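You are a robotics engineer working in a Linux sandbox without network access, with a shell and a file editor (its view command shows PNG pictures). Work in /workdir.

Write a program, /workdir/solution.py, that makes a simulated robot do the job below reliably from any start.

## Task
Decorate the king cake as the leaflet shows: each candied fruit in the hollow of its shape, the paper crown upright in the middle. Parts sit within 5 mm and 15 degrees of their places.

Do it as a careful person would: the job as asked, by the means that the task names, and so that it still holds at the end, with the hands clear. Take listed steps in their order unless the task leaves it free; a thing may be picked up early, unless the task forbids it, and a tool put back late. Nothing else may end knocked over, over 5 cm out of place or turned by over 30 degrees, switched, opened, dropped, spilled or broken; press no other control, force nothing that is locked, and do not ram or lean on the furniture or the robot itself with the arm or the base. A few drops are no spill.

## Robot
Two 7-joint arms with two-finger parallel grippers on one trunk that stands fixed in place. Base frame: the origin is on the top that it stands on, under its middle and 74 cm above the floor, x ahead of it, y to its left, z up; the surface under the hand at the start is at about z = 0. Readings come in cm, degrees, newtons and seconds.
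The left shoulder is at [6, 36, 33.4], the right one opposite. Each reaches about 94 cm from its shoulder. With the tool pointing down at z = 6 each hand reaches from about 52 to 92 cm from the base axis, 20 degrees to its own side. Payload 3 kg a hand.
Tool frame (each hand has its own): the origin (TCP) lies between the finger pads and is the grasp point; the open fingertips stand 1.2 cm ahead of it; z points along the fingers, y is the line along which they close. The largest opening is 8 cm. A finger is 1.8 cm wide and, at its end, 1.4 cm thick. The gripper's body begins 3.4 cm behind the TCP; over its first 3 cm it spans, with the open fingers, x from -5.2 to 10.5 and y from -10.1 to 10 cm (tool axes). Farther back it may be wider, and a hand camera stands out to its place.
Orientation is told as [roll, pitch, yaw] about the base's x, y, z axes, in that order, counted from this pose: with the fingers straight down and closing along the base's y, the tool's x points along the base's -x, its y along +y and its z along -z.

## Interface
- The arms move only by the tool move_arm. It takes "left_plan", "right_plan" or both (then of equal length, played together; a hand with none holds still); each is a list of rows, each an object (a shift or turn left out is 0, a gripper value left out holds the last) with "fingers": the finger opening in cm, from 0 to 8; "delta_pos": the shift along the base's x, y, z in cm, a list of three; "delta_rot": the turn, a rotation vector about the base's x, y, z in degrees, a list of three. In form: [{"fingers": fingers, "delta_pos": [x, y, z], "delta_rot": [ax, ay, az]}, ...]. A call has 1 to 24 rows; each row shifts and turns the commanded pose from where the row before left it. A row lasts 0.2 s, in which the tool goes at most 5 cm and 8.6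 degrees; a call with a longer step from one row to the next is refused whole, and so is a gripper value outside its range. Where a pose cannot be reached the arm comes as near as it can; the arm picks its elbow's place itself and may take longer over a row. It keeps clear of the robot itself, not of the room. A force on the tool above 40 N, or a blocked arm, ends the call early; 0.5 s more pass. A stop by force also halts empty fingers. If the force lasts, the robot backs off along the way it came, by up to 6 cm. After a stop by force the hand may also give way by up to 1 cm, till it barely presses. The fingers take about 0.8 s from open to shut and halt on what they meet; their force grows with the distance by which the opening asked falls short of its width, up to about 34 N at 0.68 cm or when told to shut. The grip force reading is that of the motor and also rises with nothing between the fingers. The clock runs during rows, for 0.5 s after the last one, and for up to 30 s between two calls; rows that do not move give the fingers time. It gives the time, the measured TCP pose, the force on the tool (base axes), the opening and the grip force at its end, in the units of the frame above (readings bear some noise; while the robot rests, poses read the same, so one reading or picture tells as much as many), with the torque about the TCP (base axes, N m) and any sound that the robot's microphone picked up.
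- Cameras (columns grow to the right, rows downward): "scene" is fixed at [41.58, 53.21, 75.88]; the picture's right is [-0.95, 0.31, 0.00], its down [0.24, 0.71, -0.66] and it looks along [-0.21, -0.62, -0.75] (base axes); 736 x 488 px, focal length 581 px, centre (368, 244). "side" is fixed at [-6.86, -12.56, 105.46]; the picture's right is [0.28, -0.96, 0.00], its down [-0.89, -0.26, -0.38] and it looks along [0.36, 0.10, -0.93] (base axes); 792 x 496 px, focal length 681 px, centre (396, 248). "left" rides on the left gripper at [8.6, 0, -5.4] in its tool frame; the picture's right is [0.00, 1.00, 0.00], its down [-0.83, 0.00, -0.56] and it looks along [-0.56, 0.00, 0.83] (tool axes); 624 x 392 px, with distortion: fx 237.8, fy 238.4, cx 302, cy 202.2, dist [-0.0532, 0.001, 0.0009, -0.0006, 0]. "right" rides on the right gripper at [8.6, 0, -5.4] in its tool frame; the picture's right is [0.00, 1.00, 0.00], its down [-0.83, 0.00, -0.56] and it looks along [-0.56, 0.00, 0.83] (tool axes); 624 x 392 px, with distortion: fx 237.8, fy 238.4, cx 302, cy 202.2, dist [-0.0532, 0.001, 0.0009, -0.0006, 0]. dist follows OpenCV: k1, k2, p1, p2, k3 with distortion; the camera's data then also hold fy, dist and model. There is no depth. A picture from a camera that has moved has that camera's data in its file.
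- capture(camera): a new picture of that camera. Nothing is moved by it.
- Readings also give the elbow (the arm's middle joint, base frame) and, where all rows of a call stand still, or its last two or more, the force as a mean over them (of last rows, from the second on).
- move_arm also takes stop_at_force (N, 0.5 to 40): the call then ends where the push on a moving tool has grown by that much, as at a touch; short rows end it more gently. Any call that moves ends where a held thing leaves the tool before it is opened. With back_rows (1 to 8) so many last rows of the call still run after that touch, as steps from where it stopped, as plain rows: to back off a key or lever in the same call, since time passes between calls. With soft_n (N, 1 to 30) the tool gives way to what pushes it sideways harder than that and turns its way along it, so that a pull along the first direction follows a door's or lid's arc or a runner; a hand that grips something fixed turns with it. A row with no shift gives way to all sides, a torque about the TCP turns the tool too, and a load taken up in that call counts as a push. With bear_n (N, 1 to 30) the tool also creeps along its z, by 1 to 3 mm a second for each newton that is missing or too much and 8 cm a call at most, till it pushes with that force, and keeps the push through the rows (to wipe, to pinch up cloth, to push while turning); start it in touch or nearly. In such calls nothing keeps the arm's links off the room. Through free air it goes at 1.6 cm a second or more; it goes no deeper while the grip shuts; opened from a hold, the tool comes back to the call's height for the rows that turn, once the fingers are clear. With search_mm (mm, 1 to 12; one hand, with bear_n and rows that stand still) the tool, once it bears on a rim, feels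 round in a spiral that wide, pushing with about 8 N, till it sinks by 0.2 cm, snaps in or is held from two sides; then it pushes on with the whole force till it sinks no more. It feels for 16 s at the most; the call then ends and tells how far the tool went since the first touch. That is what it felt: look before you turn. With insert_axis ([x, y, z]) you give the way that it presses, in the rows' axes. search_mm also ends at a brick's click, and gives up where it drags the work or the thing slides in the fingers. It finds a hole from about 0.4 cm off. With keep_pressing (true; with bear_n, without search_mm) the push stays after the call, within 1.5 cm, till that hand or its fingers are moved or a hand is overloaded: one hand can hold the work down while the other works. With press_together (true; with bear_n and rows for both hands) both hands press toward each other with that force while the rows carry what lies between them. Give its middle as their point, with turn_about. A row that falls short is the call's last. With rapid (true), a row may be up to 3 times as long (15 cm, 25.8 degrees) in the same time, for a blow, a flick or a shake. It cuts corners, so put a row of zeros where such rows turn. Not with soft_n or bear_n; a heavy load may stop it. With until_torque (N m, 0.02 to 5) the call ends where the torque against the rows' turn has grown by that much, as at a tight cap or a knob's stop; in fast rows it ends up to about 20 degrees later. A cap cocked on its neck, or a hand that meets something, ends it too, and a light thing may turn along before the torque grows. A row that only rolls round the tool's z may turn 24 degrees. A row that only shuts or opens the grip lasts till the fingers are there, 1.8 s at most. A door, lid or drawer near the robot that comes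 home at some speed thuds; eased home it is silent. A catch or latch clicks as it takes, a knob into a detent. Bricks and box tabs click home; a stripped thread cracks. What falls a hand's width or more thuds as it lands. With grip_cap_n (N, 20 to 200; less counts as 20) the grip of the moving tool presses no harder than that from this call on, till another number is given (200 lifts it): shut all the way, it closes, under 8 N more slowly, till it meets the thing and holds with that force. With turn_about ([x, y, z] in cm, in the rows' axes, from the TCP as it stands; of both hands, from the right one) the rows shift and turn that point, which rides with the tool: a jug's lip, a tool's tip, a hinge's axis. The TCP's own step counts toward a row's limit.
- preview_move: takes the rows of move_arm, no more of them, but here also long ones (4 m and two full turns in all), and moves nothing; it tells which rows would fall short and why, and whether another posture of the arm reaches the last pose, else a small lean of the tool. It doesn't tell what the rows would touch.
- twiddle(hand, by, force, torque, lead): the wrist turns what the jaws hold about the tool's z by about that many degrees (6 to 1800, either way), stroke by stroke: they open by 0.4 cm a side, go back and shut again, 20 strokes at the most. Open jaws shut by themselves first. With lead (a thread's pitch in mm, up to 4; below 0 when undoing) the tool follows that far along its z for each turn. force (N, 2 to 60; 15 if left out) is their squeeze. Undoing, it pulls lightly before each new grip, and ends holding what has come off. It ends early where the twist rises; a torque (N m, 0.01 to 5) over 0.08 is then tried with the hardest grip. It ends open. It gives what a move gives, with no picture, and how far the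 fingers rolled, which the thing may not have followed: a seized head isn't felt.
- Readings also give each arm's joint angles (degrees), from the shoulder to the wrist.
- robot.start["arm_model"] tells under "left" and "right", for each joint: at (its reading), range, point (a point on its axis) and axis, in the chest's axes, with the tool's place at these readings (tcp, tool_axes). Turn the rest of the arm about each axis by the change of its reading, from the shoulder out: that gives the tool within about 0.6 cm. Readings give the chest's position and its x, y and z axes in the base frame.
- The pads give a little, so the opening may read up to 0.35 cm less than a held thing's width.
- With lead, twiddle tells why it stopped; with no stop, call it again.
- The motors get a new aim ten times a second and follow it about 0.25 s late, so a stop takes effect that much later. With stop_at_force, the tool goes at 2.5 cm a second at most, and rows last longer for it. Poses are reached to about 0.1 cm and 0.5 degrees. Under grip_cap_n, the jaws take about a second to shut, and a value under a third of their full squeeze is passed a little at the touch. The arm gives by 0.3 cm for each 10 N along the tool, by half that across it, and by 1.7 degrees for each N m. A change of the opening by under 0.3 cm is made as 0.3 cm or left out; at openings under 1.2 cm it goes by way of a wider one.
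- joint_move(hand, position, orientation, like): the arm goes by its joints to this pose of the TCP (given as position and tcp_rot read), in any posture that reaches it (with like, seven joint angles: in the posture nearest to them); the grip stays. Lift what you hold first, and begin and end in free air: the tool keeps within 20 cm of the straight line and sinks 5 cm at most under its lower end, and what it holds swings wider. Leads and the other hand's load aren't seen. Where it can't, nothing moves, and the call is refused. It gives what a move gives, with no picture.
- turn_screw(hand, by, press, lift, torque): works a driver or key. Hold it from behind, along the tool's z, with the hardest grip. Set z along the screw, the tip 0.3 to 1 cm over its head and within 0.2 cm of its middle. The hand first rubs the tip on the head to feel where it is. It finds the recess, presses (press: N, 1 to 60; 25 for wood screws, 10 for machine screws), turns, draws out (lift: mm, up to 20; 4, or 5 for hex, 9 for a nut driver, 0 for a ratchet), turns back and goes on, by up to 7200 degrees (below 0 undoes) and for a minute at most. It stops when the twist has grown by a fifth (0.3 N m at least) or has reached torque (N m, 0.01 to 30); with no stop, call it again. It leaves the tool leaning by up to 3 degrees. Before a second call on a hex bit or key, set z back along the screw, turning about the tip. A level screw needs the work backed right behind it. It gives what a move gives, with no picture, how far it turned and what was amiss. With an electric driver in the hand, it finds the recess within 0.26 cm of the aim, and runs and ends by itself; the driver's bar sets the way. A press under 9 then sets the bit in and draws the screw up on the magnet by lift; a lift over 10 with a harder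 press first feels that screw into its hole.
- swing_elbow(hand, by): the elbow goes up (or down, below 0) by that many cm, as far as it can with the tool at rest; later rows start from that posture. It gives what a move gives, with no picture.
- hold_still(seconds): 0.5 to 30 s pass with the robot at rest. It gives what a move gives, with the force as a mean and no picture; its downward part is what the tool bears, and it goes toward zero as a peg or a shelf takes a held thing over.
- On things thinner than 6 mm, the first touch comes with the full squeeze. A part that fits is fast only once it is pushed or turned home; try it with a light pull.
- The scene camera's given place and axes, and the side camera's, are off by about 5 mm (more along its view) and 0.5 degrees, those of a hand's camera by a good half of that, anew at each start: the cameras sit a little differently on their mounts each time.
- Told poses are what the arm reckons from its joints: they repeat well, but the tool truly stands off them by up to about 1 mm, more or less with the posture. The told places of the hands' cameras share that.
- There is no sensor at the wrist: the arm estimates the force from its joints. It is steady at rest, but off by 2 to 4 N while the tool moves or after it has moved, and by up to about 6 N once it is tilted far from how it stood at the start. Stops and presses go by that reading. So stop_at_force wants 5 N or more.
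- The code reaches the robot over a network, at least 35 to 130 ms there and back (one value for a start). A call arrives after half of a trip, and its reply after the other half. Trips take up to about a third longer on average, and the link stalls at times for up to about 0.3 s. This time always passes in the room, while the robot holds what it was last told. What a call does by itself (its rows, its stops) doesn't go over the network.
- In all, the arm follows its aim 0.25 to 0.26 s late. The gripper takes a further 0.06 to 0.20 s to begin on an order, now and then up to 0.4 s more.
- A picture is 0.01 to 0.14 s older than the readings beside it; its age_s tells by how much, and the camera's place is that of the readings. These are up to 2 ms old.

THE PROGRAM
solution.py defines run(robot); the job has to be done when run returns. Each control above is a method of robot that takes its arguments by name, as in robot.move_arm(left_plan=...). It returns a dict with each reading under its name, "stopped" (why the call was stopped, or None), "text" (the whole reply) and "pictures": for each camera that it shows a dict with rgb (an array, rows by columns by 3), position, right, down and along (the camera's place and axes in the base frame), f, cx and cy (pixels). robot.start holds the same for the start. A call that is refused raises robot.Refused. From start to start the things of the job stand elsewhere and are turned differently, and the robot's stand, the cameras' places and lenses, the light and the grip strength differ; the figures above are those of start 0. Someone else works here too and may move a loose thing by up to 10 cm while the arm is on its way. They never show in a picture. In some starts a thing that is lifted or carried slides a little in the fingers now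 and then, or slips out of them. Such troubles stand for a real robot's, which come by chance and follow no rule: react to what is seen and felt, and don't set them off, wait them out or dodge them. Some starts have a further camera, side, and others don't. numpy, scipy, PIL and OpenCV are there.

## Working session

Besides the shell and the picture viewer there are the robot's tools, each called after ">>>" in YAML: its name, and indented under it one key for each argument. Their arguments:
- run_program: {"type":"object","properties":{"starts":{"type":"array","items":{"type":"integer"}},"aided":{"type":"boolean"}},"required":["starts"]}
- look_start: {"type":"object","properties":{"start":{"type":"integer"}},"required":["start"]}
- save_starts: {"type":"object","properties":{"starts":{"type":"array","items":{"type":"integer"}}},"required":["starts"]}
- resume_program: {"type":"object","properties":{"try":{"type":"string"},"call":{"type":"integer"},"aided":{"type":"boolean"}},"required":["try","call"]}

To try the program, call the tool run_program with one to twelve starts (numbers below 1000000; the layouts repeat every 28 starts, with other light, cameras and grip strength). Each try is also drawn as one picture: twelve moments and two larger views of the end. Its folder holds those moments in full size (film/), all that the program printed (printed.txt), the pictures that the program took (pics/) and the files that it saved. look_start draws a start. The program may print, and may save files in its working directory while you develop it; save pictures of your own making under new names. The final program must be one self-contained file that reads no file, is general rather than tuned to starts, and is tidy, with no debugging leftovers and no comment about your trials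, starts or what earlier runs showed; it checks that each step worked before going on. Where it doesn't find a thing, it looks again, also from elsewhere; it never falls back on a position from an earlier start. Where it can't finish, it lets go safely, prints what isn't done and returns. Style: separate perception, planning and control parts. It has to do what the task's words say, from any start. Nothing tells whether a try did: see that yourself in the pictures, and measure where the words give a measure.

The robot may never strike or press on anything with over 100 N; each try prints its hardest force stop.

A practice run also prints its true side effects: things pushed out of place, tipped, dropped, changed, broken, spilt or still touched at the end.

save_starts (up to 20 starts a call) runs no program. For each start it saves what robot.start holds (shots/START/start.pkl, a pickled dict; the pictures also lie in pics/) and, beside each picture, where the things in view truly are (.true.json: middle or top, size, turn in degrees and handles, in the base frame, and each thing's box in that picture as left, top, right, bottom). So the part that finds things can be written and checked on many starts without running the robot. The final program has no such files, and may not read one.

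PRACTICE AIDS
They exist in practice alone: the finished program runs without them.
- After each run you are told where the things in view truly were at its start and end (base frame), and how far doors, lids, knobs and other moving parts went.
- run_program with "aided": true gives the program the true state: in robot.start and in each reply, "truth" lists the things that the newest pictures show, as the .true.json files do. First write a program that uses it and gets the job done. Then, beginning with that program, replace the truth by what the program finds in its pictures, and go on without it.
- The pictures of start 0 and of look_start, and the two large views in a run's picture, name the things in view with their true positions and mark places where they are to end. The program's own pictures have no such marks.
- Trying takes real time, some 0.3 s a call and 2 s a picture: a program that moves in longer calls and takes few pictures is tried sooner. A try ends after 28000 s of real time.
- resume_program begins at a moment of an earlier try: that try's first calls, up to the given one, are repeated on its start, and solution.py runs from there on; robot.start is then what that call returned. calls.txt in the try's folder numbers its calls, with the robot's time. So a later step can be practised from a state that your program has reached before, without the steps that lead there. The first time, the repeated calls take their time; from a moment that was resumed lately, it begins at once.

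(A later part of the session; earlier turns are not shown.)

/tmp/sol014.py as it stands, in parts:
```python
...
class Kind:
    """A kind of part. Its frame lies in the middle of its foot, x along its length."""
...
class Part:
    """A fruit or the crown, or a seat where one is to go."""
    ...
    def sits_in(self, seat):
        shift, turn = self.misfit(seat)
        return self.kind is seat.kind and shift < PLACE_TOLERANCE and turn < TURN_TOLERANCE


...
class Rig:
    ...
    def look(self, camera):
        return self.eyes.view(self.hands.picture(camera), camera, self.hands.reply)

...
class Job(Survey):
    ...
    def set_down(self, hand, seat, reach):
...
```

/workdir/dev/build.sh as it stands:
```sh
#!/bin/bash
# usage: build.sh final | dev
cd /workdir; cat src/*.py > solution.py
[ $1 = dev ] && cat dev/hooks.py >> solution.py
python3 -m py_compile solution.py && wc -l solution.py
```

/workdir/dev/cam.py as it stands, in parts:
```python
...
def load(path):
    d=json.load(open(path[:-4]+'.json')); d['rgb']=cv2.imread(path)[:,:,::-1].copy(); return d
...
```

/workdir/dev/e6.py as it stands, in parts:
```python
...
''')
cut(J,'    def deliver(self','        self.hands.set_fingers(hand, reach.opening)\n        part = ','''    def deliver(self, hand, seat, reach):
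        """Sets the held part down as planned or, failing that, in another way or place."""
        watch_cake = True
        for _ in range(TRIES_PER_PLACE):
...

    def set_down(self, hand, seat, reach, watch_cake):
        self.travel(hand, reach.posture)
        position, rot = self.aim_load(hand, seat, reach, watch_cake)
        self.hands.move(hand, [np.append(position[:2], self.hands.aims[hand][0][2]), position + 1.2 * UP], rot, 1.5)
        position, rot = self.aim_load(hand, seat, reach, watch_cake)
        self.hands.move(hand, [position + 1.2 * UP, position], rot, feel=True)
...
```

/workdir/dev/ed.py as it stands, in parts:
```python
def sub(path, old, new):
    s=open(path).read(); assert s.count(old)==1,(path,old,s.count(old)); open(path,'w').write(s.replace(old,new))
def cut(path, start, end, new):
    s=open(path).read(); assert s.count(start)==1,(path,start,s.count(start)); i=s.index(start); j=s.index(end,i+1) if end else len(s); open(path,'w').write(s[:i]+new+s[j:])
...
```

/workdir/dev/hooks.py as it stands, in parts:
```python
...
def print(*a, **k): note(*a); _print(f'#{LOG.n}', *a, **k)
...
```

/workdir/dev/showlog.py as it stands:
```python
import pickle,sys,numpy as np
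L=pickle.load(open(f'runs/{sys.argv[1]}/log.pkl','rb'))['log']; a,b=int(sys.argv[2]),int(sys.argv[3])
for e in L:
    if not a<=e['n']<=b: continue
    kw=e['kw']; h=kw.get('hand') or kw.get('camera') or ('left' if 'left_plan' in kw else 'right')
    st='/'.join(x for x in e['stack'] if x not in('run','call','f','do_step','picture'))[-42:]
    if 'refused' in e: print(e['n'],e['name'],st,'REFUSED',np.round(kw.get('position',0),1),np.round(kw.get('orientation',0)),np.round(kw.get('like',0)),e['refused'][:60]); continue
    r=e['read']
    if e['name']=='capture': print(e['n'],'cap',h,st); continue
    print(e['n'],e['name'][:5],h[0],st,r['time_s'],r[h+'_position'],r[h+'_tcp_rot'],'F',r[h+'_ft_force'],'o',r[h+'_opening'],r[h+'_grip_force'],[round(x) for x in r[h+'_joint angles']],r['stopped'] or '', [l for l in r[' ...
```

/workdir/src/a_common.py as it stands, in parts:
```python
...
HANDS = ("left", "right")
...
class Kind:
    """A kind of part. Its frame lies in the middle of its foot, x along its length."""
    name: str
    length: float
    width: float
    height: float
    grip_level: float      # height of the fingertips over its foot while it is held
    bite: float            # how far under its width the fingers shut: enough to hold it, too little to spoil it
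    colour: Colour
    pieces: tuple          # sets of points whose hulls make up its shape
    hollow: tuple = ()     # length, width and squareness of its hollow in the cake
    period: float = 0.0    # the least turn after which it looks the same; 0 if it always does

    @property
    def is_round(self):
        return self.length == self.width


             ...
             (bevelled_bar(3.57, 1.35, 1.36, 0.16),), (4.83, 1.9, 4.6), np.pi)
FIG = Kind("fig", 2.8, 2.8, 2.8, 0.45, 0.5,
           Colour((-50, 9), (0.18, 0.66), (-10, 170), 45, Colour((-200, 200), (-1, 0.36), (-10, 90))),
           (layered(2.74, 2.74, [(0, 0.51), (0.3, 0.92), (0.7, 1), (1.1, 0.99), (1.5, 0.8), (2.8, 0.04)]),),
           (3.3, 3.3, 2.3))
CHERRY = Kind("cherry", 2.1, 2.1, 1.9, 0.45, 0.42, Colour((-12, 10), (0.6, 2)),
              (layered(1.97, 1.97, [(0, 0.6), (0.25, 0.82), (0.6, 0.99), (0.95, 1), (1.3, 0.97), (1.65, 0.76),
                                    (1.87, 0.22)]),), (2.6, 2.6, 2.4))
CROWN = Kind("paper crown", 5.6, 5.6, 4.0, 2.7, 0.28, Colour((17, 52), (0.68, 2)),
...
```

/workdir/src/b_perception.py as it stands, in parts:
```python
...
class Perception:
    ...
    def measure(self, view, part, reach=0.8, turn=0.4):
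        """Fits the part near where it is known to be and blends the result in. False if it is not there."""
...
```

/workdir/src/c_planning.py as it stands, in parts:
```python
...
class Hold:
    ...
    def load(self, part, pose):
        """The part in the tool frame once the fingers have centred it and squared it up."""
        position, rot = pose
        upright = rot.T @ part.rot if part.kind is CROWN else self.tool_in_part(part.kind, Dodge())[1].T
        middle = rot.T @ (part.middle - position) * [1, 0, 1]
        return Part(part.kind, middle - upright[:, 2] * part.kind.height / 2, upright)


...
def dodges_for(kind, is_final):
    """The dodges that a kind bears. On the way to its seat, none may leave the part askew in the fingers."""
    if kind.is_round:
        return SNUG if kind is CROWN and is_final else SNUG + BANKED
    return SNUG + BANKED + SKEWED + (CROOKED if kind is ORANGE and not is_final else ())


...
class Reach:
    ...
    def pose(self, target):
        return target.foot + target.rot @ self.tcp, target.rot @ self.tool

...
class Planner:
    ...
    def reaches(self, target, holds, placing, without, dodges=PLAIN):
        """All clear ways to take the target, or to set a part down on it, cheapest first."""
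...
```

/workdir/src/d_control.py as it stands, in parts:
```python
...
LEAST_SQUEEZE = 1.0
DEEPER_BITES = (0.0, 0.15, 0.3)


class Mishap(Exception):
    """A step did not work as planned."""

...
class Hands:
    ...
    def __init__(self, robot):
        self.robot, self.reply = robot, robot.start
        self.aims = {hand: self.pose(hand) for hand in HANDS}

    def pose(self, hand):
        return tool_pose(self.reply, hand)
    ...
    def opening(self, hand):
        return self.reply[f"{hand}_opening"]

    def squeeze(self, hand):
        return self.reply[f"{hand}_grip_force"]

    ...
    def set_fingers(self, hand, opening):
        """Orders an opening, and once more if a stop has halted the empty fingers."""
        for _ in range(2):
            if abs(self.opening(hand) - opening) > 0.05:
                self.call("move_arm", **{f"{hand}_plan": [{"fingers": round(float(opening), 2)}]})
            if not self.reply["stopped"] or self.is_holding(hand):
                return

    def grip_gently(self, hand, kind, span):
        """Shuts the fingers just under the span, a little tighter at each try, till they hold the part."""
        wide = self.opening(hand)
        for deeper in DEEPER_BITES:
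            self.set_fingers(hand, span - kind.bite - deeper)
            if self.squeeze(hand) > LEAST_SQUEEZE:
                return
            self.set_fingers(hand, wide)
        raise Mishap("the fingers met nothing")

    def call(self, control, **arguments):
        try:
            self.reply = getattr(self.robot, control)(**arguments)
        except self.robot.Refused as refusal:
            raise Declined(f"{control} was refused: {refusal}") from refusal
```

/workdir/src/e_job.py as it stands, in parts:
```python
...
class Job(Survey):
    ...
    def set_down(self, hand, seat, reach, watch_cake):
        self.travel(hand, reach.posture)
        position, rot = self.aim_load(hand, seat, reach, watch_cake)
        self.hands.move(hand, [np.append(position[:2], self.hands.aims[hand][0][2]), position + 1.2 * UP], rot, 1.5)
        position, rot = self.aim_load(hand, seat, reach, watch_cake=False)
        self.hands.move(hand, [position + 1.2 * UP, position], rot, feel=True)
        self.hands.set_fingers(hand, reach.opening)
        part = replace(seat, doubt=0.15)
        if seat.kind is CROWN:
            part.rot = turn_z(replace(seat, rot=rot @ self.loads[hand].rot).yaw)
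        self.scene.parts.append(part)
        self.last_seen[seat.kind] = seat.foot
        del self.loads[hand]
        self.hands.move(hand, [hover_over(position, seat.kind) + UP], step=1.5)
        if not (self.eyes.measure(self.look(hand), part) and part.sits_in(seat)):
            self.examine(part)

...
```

```bash
cd /workdir && sed -n 470,692p src/c_planning.py; cat dev/ed.py dev/resume.py dev/state.py
```

```text
        points = grid([14, 40], np.linspace(right + 12, left - 10, int((left - right) / 24) + 1)).reshape(-1, 3)
        return [near, *points[np.argsort(np.linalg.norm(points - near, axis=1))]]

    # ---- holds -----------------------------------------------------------------------

    def reaches(self, target, holds, placing, without, dodges=PLAIN):
        """All clear ways to take the target, or to set a part down on it, cheapest first."""
        kind, solids, found = target.kind, self.surroundings(without), []
        spins = np.arange(0, 360, 15 if kind.is_round else 180)
        may_stay_high = placing or self.scene.is_on_cake(target.foot)
        for hand, by_ends, dodge in itertools.product(HANDS, (False, True), dodges):
            group = [hold for hold in holds if hold.hand == hand and hold.by_ends == by_ends]
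            if not group:
                continue
            poses = [hold.tool_in_part(kind, dodge) for hold in group]
            frames = target.rot @ turn_z(np.radians(spins))
            position = target.foot + np.vstack([frames @ tcp for tcp, _ in poses])
            rot = np.vstack([frames @ tool for _, tool in poses])
            span = group[0].span(kind)
            opening = release_opening(kind, span) if placing else span + dodge.slack
            points, cost = hand_points(opening), np.full(len(position), dodge.cost)
            if may_stay_high:
                position, extra = self.lowest_clear(solids, position, rot, points, kind, placing)
                cost += extra
            rise = hover_over(position, kind) - position
            shares = (0.5, 1.0) if may_stay_high else (0.0, 0.5, 1.0)
            cost += gap_cost(np.min([self.hand_gaps(solids, position + share * rise, rot, points)
                                     for share in shares], 0))
            clear = np.flatnonzero(np.isfinite(cost))
            if len(clear):
                q, strain = self.postures(hand, position[clear], rot[clear], self.rest[other_hand(hand)],
                                          rise[clear, 2], without)
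                found += [Reach(group[i // len(spins)], target.rot.T @ (position[i] - target.foot),
                                target.rot.T @ rot[i], opening, posture, cost[i] + extra)
                          for i, posture, extra in zip(clear, q, strain) if np.isfinite(extra)]
        return sorted(found, key=lambda reach: reach.cost)

    def lowest_clear(self, solids, position, rot, points, kind, placing):
        """Raises each pose till the fingers clear the cake: a part is let go from there, or taken by its top."""
        position, cost = position + 0.05 * UP, np.full(len(position), np.inf)
        most = (1.7 if kind is CROWN else 1.0) if placing else kind.height - kind.grip_level - 0.25
        for fall in np.arange(0.05, most, 0.05):
            stuck = np.flatnonzero(np.isinf(cost))
            if not len(stuck):
                break
            clear = self.hand_gaps(solids, position[stuck], rot[stuck], points) > 0.2
            cost[stuck[clear]] = 3 * fall ** 2
            position[stuck[~clear], 2] += 0.05
        return position, cost

    def way_gap(self, reach, part, solids):
        """The open hand's least gap to the solids on its way down to the part."""
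        position, rot = reach.pose(part)
        way = np.linspace(position, hover_over(position, part.kind), 4)
        return self.hand_gaps(solids, way, np.tile(rot, (4, 1, 1)), hand_points(reach.opening)).min()

    def is_clear(self, reach, part):
        """Whether the open hand still fits round the part where it is now."""
        return self.way_gap(reach, part, self.surroundings(part)) > -0.2

    def transfers(self, parts, seats, postures):
        """Transfers of parts of one kind to its seats; the first is the one to begin with."""
        kind, is_final = parts[0].kind, any(seat in self.scene.seats for seat in seats)
        holds = [Hold(hand, lean, by_ends) for hand in self.working_hands for lean in LEAN_DEGREES
                 for by_ends in {False, kind is STRIP}]
        picks = [self.reaches(part, holds, False, part) for part in parts]
        for part, found in zip(parts, picks):
            if min((reach.hold.cost() + reach.cost for reach in found), default=np.inf) > 5:
                found += self.reaches(part, holds, False, part, dodges_for(kind, is_final))
        tenants = [next((part for part in parts if part.misfit(seat)[0] < kind.length), None) for seat in seats]
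        places = [self.reaches(seat, holds, True, tenant) for seat, tenant in zip(seats, tenants)]
        table = {}
        for (i, part), (j, seat) in itertools.product(enumerate(parts), enumerate(seats)):
            options = sorted((Transfer(part, seat, pick, place) for pick in picks[i] for place in places[j]
                              if pick.hold == place.hold and tenants[j] in (None, part)), key=effort)
            by_hand = [[option for option in options if option.pick.hold.hand == hand][:3] for hand in HANDS]
            table[i, j] = sorted(sum(by_hand, []), key=effort)
        prices = np.array([[effort(table[i, j][0]) if table[i, j] else 1000 for j in range(len(seats))]
                           for i in range(len(parts))])

        def needs_other_hand(pair):
            hand = table[pair][0].pick.hold.hand
            return np.abs(postures[other_hand(hand)] - self.rest[other_hand(hand)]).max() > 0.2

        pairs = [pair for pair in zip(*linear_sum_assignment(prices)) if table[pair]]
        return [option for pair in sorted(pairs, key=needs_other_hand) for option in table[pair]]

    def free_spots(self, kind, away_from=None, count=6):
        """Places beside the cake with room all round, where a part can be laid by."""
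        offsets = grid(np.arange(-20, 11, 5.0), np.arange(-45, 46, 5.0)).reshape(-1, 3)
        points = offsets[np.argsort(np.abs(offsets) @ [2, 1, 0])] + np.append(self.scene.cake.xy, DISH_RIM)
        if away_from:
            points = points[np.linalg.norm(points - away_from.foot, axis=1) > 16]
        room = np.min([solid.distance(points) for solid in self.obstacles()], 0)
        return [Part(kind, np.append(point[:2], self.scene.level_under(point)), turn_z(np.pi / 2 * index))
                for index, point in enumerate(points[room > 4.5][:count])]

    def relays(self, parts, seats, postures):
        """Transfers to free spots from where another hold brings the part to a seat."""
        for spot in self.free_spots(parts[0].kind):
            for onward in self.transfers([spot], seats, postures)[:1]:
                yield from (replace(option, onward=onward.cost) for option in self.transfers(parts, [spot], postures))

    def clearings(self, parts, seats, postures):
        """Transfers to free spots of other loose parts that are in the way of a hold on one of the parts."""
        others = [part for part in self.scene.parts if part not in parts and not self.scene.seat_of(part)]
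        unhindered = copy(self)
        unhindered.scene = replace(self.scene, parts=[part for part in self.scene.parts if part not in others])
        wishes = (wish for plan in (unhindered.transfers, unhindered.relays) for wish in plan(parts, seats, postures))
        for wish, other in itertools.product(itertools.islice(wishes, 4), others):
            if self.way_gap(wish.pick, wish.part, [part_solid(other)]) < 0.1:
                spots = self.free_spots(other.kind, wish.part)
                yield from (replace(option, onward=wish.cost) for option in self.transfers([other], spots, postures))

    def options(self, parts, seats, postures):
        """Transfers that get the work on: straight to a seat, by way of a free spot, or making room."""
        awkward = []
        for plan in (self.transfers, self.relays, self.clearings):
            for option in plan(parts, seats, postures):
                if option.hardest < AWKWARD:
                    yield option
                else:
                    awkward.append(option)
        yield from sorted(awkward, key=lambda option: option.hardest)

    def places_for(self, target, hold):
        """Where and how a held part can be set down instead: the open seats if it was bound for one, free spots."""
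        seats = [seat for seat in self.scene.empty_seats(target.kind) if target in self.scene.seats
                 and all(part.misfit(seat)[0] > seat.kind.length for part in self.scene.parts)]
        for places in (seats, self.free_spots(target.kind)):
            options = [(place, reach) for place in places for reach in self.reaches(place, [hold], True, None)]
            yield from sorted(options, key=lambda option: option[1].cost)

    def nudges(self, part, seat):
        """Reaches into the crown or round a fruit's top, clear at the seat and where the part is; cheapest first."""
        kind, leans, dodges = (CROWN_CORE, (0,), PLAIN) if part.kind is CROWN else (part.kind, (0, 10, -10), SNUG)
        holds = [Hold(hand, lean) for hand in self.working_hands for lean in leans]
        reaches = self.reaches(replace(seat, kind=kind), holds, False, part, dodges)
        now, solids = replace(seat.shifted_to(part), kind=kind), self.surroundings(part)
        return sorted((reach for reach in reaches if self.way_gap(reach, now, solids) > -0.5),
                      key=lambda reach: reach.cost + reach.hold.cost())

    # ---- routes ----------------------------------------------------------------------

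    def has_routes(self, transfer, posture):
        """Whether the arm gets from the posture to the part, and with the part to its seat."""
        pick, hand = transfer.pick, transfer.pick.hold.hand
        rest, load = self.rest[other_hand(hand)], pick.hold.load(transfer.part, pick.pose(transfer.part))
        return (self.route(hand, posture, pick.posture, rest, hand_points(pick.opening))
                and self.route(hand, pick.posture, transfer.place.posture, rest, hand_points(pick.opening, load)))

    def route(self, hand, start, goal, other, points):
        """Postures to pass, the goal last, so that straight joint moves keep clear; None if there are none."""
        nodes = np.vstack([start, goal, self.detours(hand, start, goal)])
        room = self.arm_gaps(hand, nodes, other, points)
        room[2:][self.is_shunned(hand, nodes[2:])] = -np.inf
        for wanted in ROUTE_GAPS:
            keep = np.flatnonzero((room > wanted + 0.2) | (np.arange(len(nodes)) < 2))
            least = np.minimum(room[keep] - 0.2 * np.abs(room[keep]) - 0.02, wanted)
            stops = self.shortest_way(hand, nodes[keep], least, other, points)
            if stops:
                return stops
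        return None

    def shortest_way(self, hand, nodes, least, other, points):
        """Stops from the first node to the second; each leg keeps the lesser of the gaps asked at its ends."""
        lengths = np.linalg.norm((nodes[:, None] - nodes) * JOINT_WEIGHTS, axis=2) + 0.5
        free = set()
        for _ in range(200):
            _, before = dijkstra(lengths, indices=1, return_predecessors=True)
            if before[0] < 0:
                break
            legs = [(0, before[0])]
            while legs[-1][1] != 1:
                legs.append((legs[-1][1], before[legs[-1][1]]))
            for a, b in (leg for leg in legs if leg not in free):
                way = np.linspace(nodes[a], nodes[b], int(np.abs(nodes[b] - nodes[a]).max() / 0.04) + 3)
                if self.arm_gaps(hand, way, other, points).min() < min(least[a], least[b]):
                    lengths[a, b] = lengths[b, a] = np.inf
                    break
                free.add((a, b))
            else:
                return [stop for a, b in legs for stop in self.straight_legs(hand, nodes[a], nodes[b])]
        return None

    def detours(self, hand, start, goal):
        """Postures over and beside the direct way."""
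        arm, chance = self.arms[hand], np.random.default_rng(0)
        along = np.linspace(start, goal, 5)
        _, _, tcp, tool = arm.frames(along)
        outward = heading(np.arctan2(tcp[:, 1] - arm.shoulder[1], tcp[:, 0] - arm.shoulder[0]))
        shifts = [lift * UP + out * outward for lift in (3, 8, 16, 28) for out in (0, -8, 8)]
        q, fine = arm.solve(np.vstack([along] * len(shifts)), np.vstack([tcp + shift for shift in shifts]),
                            np.vstack([tool] * len(shifts)))
        bearings = arm.sense * np.arctan2(outward[:, 1], outward[:, 0])
        upright = [(bearing, upper, 0, elbow, 0, np.pi - upper - elbow, roll)
                   for bearing, roll in zip(bearings, along[:, 6])
                   for upper, elbow in np.radians([(-15, 135), (0, 125), (0, 100), (20, 110), (20, 80), (40, 70)])]
        q = np.vstack([q[fine], upright])
        strays = q[chance.integers(len(q), size=30)] + chance.normal(0, 0.3, (30, 7))
        return np.clip(np.vstack([q, strays]), arm.low + 2 * JOINT_MARGIN, arm.high - 2 * JOINT_MARGIN)

    def straight_legs(self, hand, start, goal):
        """Splits a joint move till the TCP stays near a straight line and does not sag on any leg."""
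        tcp = self.arms[hand].frames(np.linspace(start, goal, 12))[2]
        bulge = np.linalg.norm(tcp - np.linspace(tcp[0], tcp[-1], 12), axis=1).max()
        if bulge < 14 and tcp[:, 2].min() > tcp[[0, -1], 2].min() - 3:
            return [goal]
        middle = (start + goal) / 2
        return self.straight_legs(hand, start, middle) + self.straight_legs(hand, middle, goal)


def effort(transfer):
    """The cost of a transfer, with the joint motion that the carrying takes."""
    return transfer.cost + 0.5 * np.linalg.norm(transfer.pick.posture - transfer.place.posture)


def camera_mount(start, hand):
    """The place and the axes of a hand's camera in its tool frame."""
    position, rot = tool_pose(start, hand)
    picture = start["pictures"][hand]
    axes = np.column_stack([picture["right"], picture["down"], picture["along"]])
    return rot.T @ (picture["position"] - position), rot.T @ axes
def sub(path, old, new):
    s=open(path).read(); assert s.count(old)==1,(path,old,s.count(old)); open(path,'w').write(s.replace(old,new))
def cut(path, start, end, new):
    s=open(path).read(); assert s.count(start)==1,(path,start,s.count(start)); i=s.index(start); j=s.index(end,i+1) if end else len(s); open(path,'w').write(s[:i]+new+s[j:])
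A='/workdir/src/a_common.py'; B='/workdir/src/b_perception.py'; C='/workdir/src/c_planning.py'; D='/workdir/src/d_control.py'; J='/workdir/src/e_job.py'
"""usage: resume.py RUN N [extra python]  -> dev solution that restores the scene known at call N"""
import sys,pickle,base64,subprocess,zlib; sys.path.insert(0,'/workdir/dev')
import data,numpy as np
r,n=sys.argv[1],int(sys.argv[2])
st,C=data.run(r); L=pickle.load(open(f'/workdir/runs/{r}/log.pkl','rb'))['log']
s=next(e for e in L if e['n']>n and 'scene' in e)['scene']
for p in st['pictures'].values(): p.pop('rgb')
st.pop('truth',None)
blob=base64.b64encode(zlib.compress(pickle.dumps((st,s)))).decode()
subprocess.run(['/workdir/dev/build.sh','dev'])
open('/workdir/solution.py','a').write(f'''
import base64, zlib
def run(robot):
    global LOG, JOB
    st, s = pickle.loads(zlib.decompress(base64.b64decode("{blob}")))
    LOG = Logged(robot); now = LOG.start; LOG.start = st
    JOB = j = Job(LOG); j.hands.reply = now; j.hands.aims = {{h: j.hands.pose(h) for h in HANDS}}
    N = {{k.name: k for k in LEAFLET_STEPS}}; sc = j.scene
    sc.put_cake(Flat(*s['cake'])); sc.parts = [Part(N[n], f, R, d) for n, f, R, d in s['parts']]
    sc.dishes = [Flat(*d) for d in s['dishes']]; sc.leaflets = [Flat(*d) for d in s['leaflets']]
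    sc.far_edge, sc.right_edge, sc.left_edge = s['edges']
    for k, v in s['corr'].items(): j.eyes.corrections[k][:] = v
    j.eyes.casts.update(s['casts']); j.planner.choose_rest(); j.survey = lambda: None
    try:
        exec({sys.argv[3] if len(sys.argv)>3 else ''!r}, globals(), dict(j=j, sc=sc))
        j.run()
    except Exception: traceback.print_exc(file=sys.stdout)
    finally:
        pickle.dump(dict(log=LOG.log, notes=LOG.notes, end=_snap(), start={{k: v for k, v in st.items() if k != 'pictures'}}), open('log.pkl', 'wb'))
''')
import sys,time,pickle; sys.path.insert(0,'/workdir/dev')
import lib,data,cv2,numpy as np
from dataclasses import replace
S=lib.load(); np.set_printoptions(precision=2,suppress=True,linewidth=200)
K={'candied orange':S.ORANGE,'candied cherry':S.CHERRY,'candied fig':S.FIG,'candied pumpkin strip':S.STRIP,'paper crown':S.CROWN}
N={k.name:k for k in S.LEAFLET_STEPS}
def tpart(t):
    k=K[t['name']]; return S.Part(k,np.array([*t['centre'][:2],t['foot_top_z'][0]]),S.turn_z(np.radians(t['yaw'])))
_c={}
def run(r):
    if r not in _c:
        st,C=_c[r]=data.run(r); E=S.Perception(S.Scene(),st)
        for c in C[:14]: E.white_balance(c['pic']['rgb'],c['camera'])
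        st['casts']=E.casts
    return _c[r]
def restore(st,c):
    s=c['scene']; sc=S.Scene()
    if s['cake']: sc.put_cake(S.Flat(*s['cake']))
    sc.parts=[S.Part(N[n],f.copy(),R.copy(),d) for n,f,R,d in s['parts']]; sc.dishes=[S.Flat(*d) for d in s['dishes']]; sc.leaflets=[S.Flat(*d) for d in s['leaflets']]
    sc.far_edge,sc.right_edge,sc.left_edge=s['edges']; E=S.Perception(sc,st)
    for k,v in s['corr'].items(): E.corrections[k][:]=v
    if 'casts' in s: E.casts.update({k:list(v) for k,v in s['casts'].items()})
    elif 'casts' in st: E.casts={k:list(v) for k,v in st['casts'].items()}
    E.loads={h:S.Part(N[n],f,R) for h,(n,f,R) in s['loads'].items()}
    return sc,E,(E.view(c['pic'],c['camera'],c['read']) if 'pic' in c else None)
def at(r,n):
    st,C=run(r); c=next(c for c in C if c['n']>=n); return (c,)+restore(st,c)
def image(v,z=1.): return cv2.resize(np.uint8(S.colours(v.logs[0])+.5)[:,:,::-1].copy(),None,fx=z,fy=z,interpolation=cv2.INTER_CUBIC)
def dots(im,v,P,z=1.,col=(255,255,0)):
    for u in v.project(P): cv2.circle(im,tuple(np.int32((u+.5)*z)),1,col,-1)
def crop(v,point,outlines=(),text='',half=75,z=2,gain=1):
    im=cv2.convertScaleAbs(image(v,z),alpha=gain)
    for o,col in zip(outlines,[(255,255,0),(255,0,255),(0,255,0)]*9): dots(im,v,o,z,col)
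    im=cv2.getRectSubPix(im,(int(2*half*z),)*2,tuple(np.clip(v.project(point),0,[623,391])*z))
    for i,t in enumerate(text.split('\n')): cv2.putText(im,t,(2,14+15*i),0,.45,(0,255,255))
    return im
def sheet(ims,cols=4,path='/workdir/dev/t.png'):
    ims=list(ims); cols=min(cols,len(ims))
    while len(ims)%cols: ims.append(ims[0]*0)
    cv2.imwrite(path,np.vstack([np.hstack(ims[i:i+cols]) for i in range(0,len(ims),cols)]))
```

```bash
cd /workdir && python3 - <<'E'
import pickle,glob
for r in sorted(glob.glob('runs/0[3-9]*')):
    try: D=pickle.load(open(r+'/log.pkl','rb')); N=D['notes']
    except Exception: continue
    head=''
    for i,(n,t) in enumerate(N):
        if ' c' in t[:24] and '[' in t and not t.startswith(('cake','Try','exam')): head=t.split('[')[0]
        if t.startswith('held [') and max(abs(float(x)) for x in t[6:-1].split())>0.22: print(r[5:],n,head,t,'->',N[i+1][1][:45])
E
python3 dev/showlog.py 049_start242 143 174 | cut -c1-175
```

```text
032_start72 188 fig l-10 c2  held [ 0.17 -0.    0.24] -> off [0.08 0.03 0.  ] 0
032_start87 99 orange>spot l+42E c20  held [ 0.18 -0.    0.26] -> examined orange True 36.97 1.08
034_start74 336 fig l-20 c3  held [ 0.23 -0.    0.34] -> held [-0.09 -0.   -0.12]
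044_start87 99 orange>spot l+42E c20  held [0.23 0.   0.34] -> held [-0.12  0.   -0.17]
046_start70 102 orange l+0 c2  held [-0.24 -0.   -0.32] -> Trying again: the orange has slipped out of t
046_start70 174 pumpki l+10 c2  held [-0.22  0.   -0.31] -> off [ 0.06 -0.09  0.  ] 0
046_start78 145 orange r+0 c2  held [0.77 0.   0.92] -> orange l+20 c4 [32.18 32.01]
046_start78 257 orange r+0 c2  held [-0.24  0.   -0.28] -> off [0.36 0.07 0.  ] 7
046_start78 342 pumpki r+20 c4  held [-0.24 -0.   -0.32] -> off [0.07 0.   0.  ] 0
046_start80 168 pumpki r+10 c4  held [-0.31  0.   -0.44] -> examined pumpkin strip True 0.39 0.04
047_start59 107 orange>spot l+42 c19  held [ 0.43 -0.    0.64] -> off [-0.12  0.05  0.  ] 5
047_start73 41 orange r+20 c12  held [ 0.25 -0.    0.35] -> off [-0.07  0.11  0.  ] 7
047_start73 59 orange r+0 c12  held [-0.29  0.   -0.4 ] -> held [0.12 0.   0.18]
047_start73 105 orange>spot l+42 c18  held [ 0.32 -0.    0.43] -> off [-0.09 -0.04  0.  ] 0
047_start74 45 orange r+10 c13  held [0.36 0.   0.52] -> off [ 0.27 -0.22  0.  ] 4
047_start74 64 orange l+30 c15  held [ 0.18 -0.    0.25] -> held [ 0.1  -0.    0.13]
048_start59 80 orange>spot l+42 c19  held [0.47 0.   0.69] -> off [-0.05  0.    0.  ] 7
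049_start227 81 orange>spot l+42 c19  held [ 0.53 -0.    0.77] -> held [0.13 0.   0.15]
049_start232 120 pumpki l-20 c3  held [-0.77  0.   -0.92] -> off [ 0.03 -0.05  0.  ] 0
049_start241 78 orange>spot l+42 c18  held [0.21 0.   0.29] -> off [-0.05  0.09  0.  ] 7
143 joint_move travel/swing/swing/swing/joint_move/arrive REFUSED [34.  24.5 10.6] [   7.    0. -101.] [ 78. -19. -74. 171. -69.  19. -31.] it found no way there; nothing move
144 move_ l travel/swing/swing/swing/move/arrive/drive 215.0 [33.9, 24.42, 10.6] [7.1, 0.1, -101.2] F [1.1, 0.0, -0.6] o 5.03 0.1 [64, -12, -58, 173, -57, 12, -38]  
145 cap left te/fill_seats/carry_out/pick_up/sight/look
146 move_ l _seats/carry_out/pick_up/move/arrive/drive 217.3 [33.95, 24.5, 5.07] [7.1, 0.0, -101.1] F [0.4, 0.0, -0.2] o 5.03 0.0 [52, 12, -40, 172, -42, -11, -46]  
147 cap left te/fill_seats/carry_out/pick_up/sight/look
148 move_ l _seats/carry_out/pick_up/move/arrive/drive 219.6 [33.89, 24.62, 2.28] [7.1, 0.0, -101.0] F [0.6, 0.9, 0.8] o 5.03 0.0 [51, 22, -36, 170, -40, -19, -44]  
149 cap left decorate/fill_seats/carry_out/pick_up/look
150 move_ l /carry_out/pick_up/grip_gently/set_fingers 221.2 [33.88, 24.61, 2.29] [7.1, 0.0, -101.1] F [0.7, 0.7, 0.7] o 3.91 16.1 [51, 22, -36, 170, -40, -19, -44]  
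151 move_ l _seats/carry_out/pick_up/move/arrive/drive 222.8 [33.94, 24.54, 10.71] [7.1, 0.0, -101.1] F [1.0, 0.1, -0.4] o 3.91 16.0 [56, -11, -48, 174, -51, 10, -43]  
152 cap left decorate/fill_seats/carry_out/pick_up/look
153 joint l er/set_down/travel/swing/joint_move/arrive 225.6 [36.93, 6.98, 10.67] [0.0, -0.1, -90.0] F [1.7, 0.3, 1.1] o 3.91 16.3 [43, 6, 0, 152, 0, 22, -47]  
154 cap left s/carry_out/deliver/set_down/aim_load/look
155 move_ l rry_out/deliver/set_down/move/arrive/drive 226.9 [36.88, 7.19, 8.12] [0.0, -0.1, -90.0] F [0.7, 0.6, 0.2] o 3.91 16.4 [42, 11, 0, 152, 0, 18, -47]  
156 cap left s/carry_out/deliver/set_down/aim_load/look
157 move_ l rry_out/deliver/set_down/move/arrive/drive 228.7 [36.9, 7.15, 7.38] [0.0, -0.1, -90.0] F [0.4, 0.5, -0.7] o 3.9 15.6 [42, 12, 1, 152, 0, 16, -47] stopped in row 2 
158 move_ l s/carry_out/deliver/rise/move/arrive/drive 229.8 [36.94, 7.2, 12.56] [0.0, -0.1, -90.0] F [1.0, -0.3, -1.3] o 3.9 15.3 [42, 3, 1, 152, 0, 25, -47]  
159 cap left decorate/fill_seats/carry_out/deliver/look
160 joint l er/set_down/travel/swing/joint_move/arrive 231.8 [36.9, 6.96, 10.6] [-0.2, -0.2, -90.1] F [0.3, -0.3, 1.1] o 3.9 15.7 [77, 8, -32, 152, 11, 22, -55]  
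161 cap left s/carry_out/deliver/set_down/aim_load/look
162 move_ l rry_out/deliver/set_down/move/arrive/drive 233.2 [36.94, 7.08, 8.13] [-0.2, -0.2, -90.0] F [0.9, -0.3, 0.1] o 3.9 15.3 [74, 12, -28, 151, 19, 19, -61]  
163 cap left s/carry_out/deliver/set_down/aim_load/look
164 move_ l rry_out/deliver/set_down/move/arrive/drive 234.8 [36.94, 7.05, 7.32] [-0.2, -0.2, -90.1] F [0.1, 0.0, -0.4] o 3.91 16.4 [73, 14, -26, 150, 21, 18, -63] stopped in 
165 move_ l s/carry_out/deliver/rise/move/arrive/drive 236.0 [36.91, 7.1, 12.67] [-0.2, -0.2, -90.1] F [0.9, -0.1, -0.3] o 3.91 16.0 [77, 3, -33, 152, 5, 25, -51]  
166 cap left decorate/fill_seats/carry_out/deliver/look
167 joint l er/set_down/travel/swing/joint_move/arrive 239.0 [36.9, 7.01, 10.64] [0.1, 0.0, -90.1] F [1.0, 0.2, -0.3] o 3.9 16.3 [5, 8, 36, 152, -12, 22, -38]  
168 cap left s/carry_out/deliver/set_down/aim_load/look
169 move_ l rry_out/deliver/set_down/move/arrive/drive 240.4 [36.88, 7.11, 8.17] [0.1, 0.0, -90.1] F [1.0, -0.4, 0.4] o 3.9 15.5 [8, 13, 31, 151, -21, 19, -32]  
170 cap left s/carry_out/deliver/set_down/aim_load/look
171 move_ l rry_out/deliver/set_down/move/arrive/drive 242.0 [36.92, 7.08, 7.25] [0.1, 0.0, -90.1] F [0.7, -0.6, 0.5] o 3.92 15.8 [10, 15, 29, 150, -24, 18, -30] stopped in ro
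172 move_ l ats/carry_out/deliver/set_down/set_fingers 243.3 [36.92, 7.08, 7.25] [0.1, 0.0, -90.1] F [0.7, -0.5, 0.6] o 4.22 0.0 [10, 15, 29, 150, -24, 18, -30]  
173 move_ l rry_out/deliver/set_down/move/arrive/drive 244.5 [36.9, 7.05, 11.66] [0.0, 0.0, -90.1] F [0.3, 0.3, -0.3] o 4.22 0.1 [4, 6, 38, 152, -9, 24, -41]  
174 cap left fill_seats/carry_out/deliver/set_down/look
```

```bash
cd /workdir && python3 - <<'E'
import sys; sys.path.insert(0,'dev')
from ed import *
sub(A,'''    period: float = 0.0    # the least turn after which it looks the same; 0 if it always does
''','''    period: float = 0.0    # the least turn after which it looks the same; 0 if it always does
    nip: float = 0.0       # for soft fruit, the smaller bite that strong jaws must keep to
''')
sub(A,"           (3.3, 3.3, 2.3))","           (3.3, 3.3, 2.3), nip=0.17)")
sub(A,"(2.6, 2.6, 2.4))","(2.6, 2.6, 2.4), nip=0.12)")
sub(A,'FIG = Kind("fig", 2.8, 2.8, 2.8, 0.45, 0.5,','FIG = Kind("fig", 2.8, 2.8, 2.8, 0.45, 0.46,')
sub(D,'''DEEPER_BITES = (0.0, 0.15, 0.3)
''','''DEEPER_BITES = (0.0, 0.15, 0.3)
STRONG_JAWS = 49.0      # squeeze for each cm of bite
LEAST_STROKE = 0.3      # the fingers make no shorter stroke than this
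SHORT_ORDER = 0.2       # a change of the opening that they carry out as their least stroke
''')
sub(D,'''        self.aims = {hand: self.pose(hand) for hand in HANDS}
''','''        self.aims = {hand: self.pose(hand) for hand in HANDS}
        self.strengths = []     # of the jaws, as each grip so far has shown it
''')
cut(D,"    def grip_gently","    def call(",'''    def grip_gently(self, hand, kind, span):
        """Shuts the fingers just under the span, a little tighter at each try, till they hold the part."""
        wide = self.opening(hand)
        for deeper in DEEPER_BITES:
            if kind.nip and np.median(self.strengths or [np.inf]) > STRONG_JAWS:
                self.nip(hand, span - kind.nip - deeper)
            else:
                self.bite(hand, span - kind.bite - deeper)
            if self.squeeze(hand) > LEAST_SQUEEZE:
                return
            self.set_fingers(hand, wide)
        raise Mishap("the fingers met nothing")

    def bite(self, hand, opening):
        """Orders the opening, and notes how strong the jaws are if a part keeps them from it."""
        self.set_fingers(hand, opening)
        shortfall = self.opening(hand) - opening
        if 0.1 < shortfall < 0.6:
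            self.strengths.append(self.squeeze(hand) / shortfall)

    def nip(self, hand, opening):
        """Shuts to the opening by a stroke that overshoots its order, since jaws press on where they fall short."""
        self.set_fingers(hand, opening + LEAST_STROKE)
        self.set_fingers(hand, self.opening(hand) - SHORT_ORDER)

''')
sub(C,"        return Part(part.kind, middle - upright[:, 2] * part.kind.height / 2, upright)","        return Part(part.kind, middle - upright[:, 2] * part.kind.height / 2, upright, part.doubt)")
sub(J,'''        self.hands.set_fingers(hand, reach.opening)
        part = replace(seat, doubt=0.15)
''','''        is_doubtful = np.isinf(self.loads[hand].doubt) or self.hands.reply["stopped"]
        self.hands.set_fingers(hand, reach.opening)
        part = replace(seat, doubt=0.15)
''')
sub(J,"        if not (self.eyes.measure(self.look(hand), part) and part.sits_in(seat)):","        if is_doubtful or not (self.eyes.measure(self.look(hand), part) and part.sits_in(seat)):")
sub(J,'''    def set_down(self, hand, seat, reach, watch_cake):
''','''    def set_down(self, hand, seat, reach, watch_cake):
        """Lets the part go in its seat and checks it: more closely if it has slid in the fingers or met something."""
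''')
E
grep -n "doubt" src/*.py | cut -c1-150; sed -n 425,470p src/c_planning.py
```

```text
src/a_common.py:183:    doubt: float = np.inf    # how far off its measured place may be
src/b_perception.py:447:    def doubt(view, part):
src/b_perception.py:455:        old, new = min(part.doubt, 10) + 0.05, self.doubt(view, seen)
src/b_perception.py:459:        part.doubt = new * np.sqrt(weight)
src/b_perception.py:513:                found.append(replace(part, doubt=self.doubt(view, part)))
src/c_planning.py:282:        return Part(part.kind, middle - upright[:, 2] * part.kind.height / 2, upright, part.doubt)
src/e_job.py:273:        is_doubtful = np.isinf(self.loads[hand].doubt) or self.hands.reply["stopped"]
src/e_job.py:275:        part = replace(seat, doubt=0.15)
src/e_job.py:282:        if is_doubtful or not (self.eyes.measure(self.look(hand), part) and part.sits_in(seat)):
src/e_job.py:294:        """Measures a doubtful part from close above, and forgets it if it is not there."""
src/e_job.py:296:        part.doubt = np.inf
                q, owner, cost = q[fine], owner[fine], cost[fine]
            if len(q):
                cost = np.maximum(cost, arm.strain(q) + gap_cost(self.arm_gaps(hand, q, other, without=without)))
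        cost[self.is_shunned(hand, q)] = np.inf
        best, best_cost = np.zeros((len(position), 7)), np.full(len(position), np.inf)
        for index in np.argsort(-cost):
            best[owner[index]], best_cost[owner[index]] = q[index], cost[index]
        return best, best_cost

    def shun(self, hand, posture):
        """Keeps later plans away from a posture that the robot would not take."""
        self.shunned[hand] = np.vstack([self.shunned[hand], posture])
        if self.is_shunned(hand, self.rest[hand][None])[0]:
            self.choose_rest()

    def is_shunned(self, hand, q):
        return (np.abs(q[:, None] - self.shunned[hand]).max(2, initial=0) < 0.2).any(1)

    def choose_rest(self):
        """For each arm a raised posture on its own side, out of the other one's way."""
        for hand, side in zip(HANDS, (1, -1)):
            options = list(itertools.product(np.radians(np.arange(-10, 91, 10)), (36, 44), (0, 0.5, -0.5)))
            position = np.array([self.arms[hand].shoulder * [1, 1, 0] + heading(side * bearing) * stretch
                                 for bearing, stretch, _ in options]) + HIGH_LEVEL * UP
            rot = turn_z([side * bearing + roll * np.pi for bearing, _, roll in options]) @ TOOL_DOWN
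            q, cost = self.postures(hand, position, rot, None)
            cost += gap_cost(self.hand_gaps(self.surroundings(), position, rot, hand_points(8.0)) - 0.5)
            away = side * (position[:, 1] - (self.scene.cake.xy[1] if self.scene.cake else 0))
            self.rest[hand] = q[np.argmin(cost - 0.15 * np.minimum(away, 52))]

    def viewpoints(self, hand, point, distance, slants_degrees=(5, 20, 34)):
        """Costs, bearings and postures from which the hand's camera sees the point from above, cheapest first."""
        offset, axes = self.mounts[hand]
        aim = axes @ [0, -np.sin(0.1), np.cos(0.1)]
        own_slant = np.arctan2(-aim[0], aim[2])
        bearing, slant = np.radians(list(itertools.product(range(0, 360, 30), slants_degrees))).T
        rot = turn_z(bearing) @ turn_y(own_slant - slant) @ TOOL_DOWN
        position = point - rot @ (offset + distance * aim)
        q, cost = self.postures(hand, position, rot, self.rest[other_hand(hand)])
        cost += gap_cost(self.hand_gaps(self.surroundings(), position, rot, hand_points(8.0)) - 1) + 2 * slant
        return [(cost[i], bearing[i], q[i]) for i in np.argsort(cost) if np.isfinite(cost[i])]

    def lookouts(self, near):
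        """Points to look at so that all of the table is seen: the given one, then the others by their distance."""
        right, left = max(self.scene.right_edge, -110), min(self.scene.left_edge, 60)
        points = grid([14, 40], np.linspace(right + 12, left - 10, int((left - right) / 24) + 1)).reshape(-1, 3)
```

```bash
cd /workdir && python3 - <<'E'
import sys; sys.path.insert(0,'dev')
from ed import *
sub(C,'''        picks = [self.reaches(part, holds, False, part) for part in parts]
''','''        dodging = [hold for hold in holds if not (hold.by_ends and is_final)]   # by its ends, nothing squares up
        picks = [self.reaches(part, holds, False, part) for part in parts]
''')
sub(C,"found += self.reaches(part, holds, False, part, dodges_for(kind, is_final))","found += self.reaches(part, dodging, False, part, dodges_for(kind, is_final))")
E
dev/build.sh dev
```

```text
2179 solution.py
```

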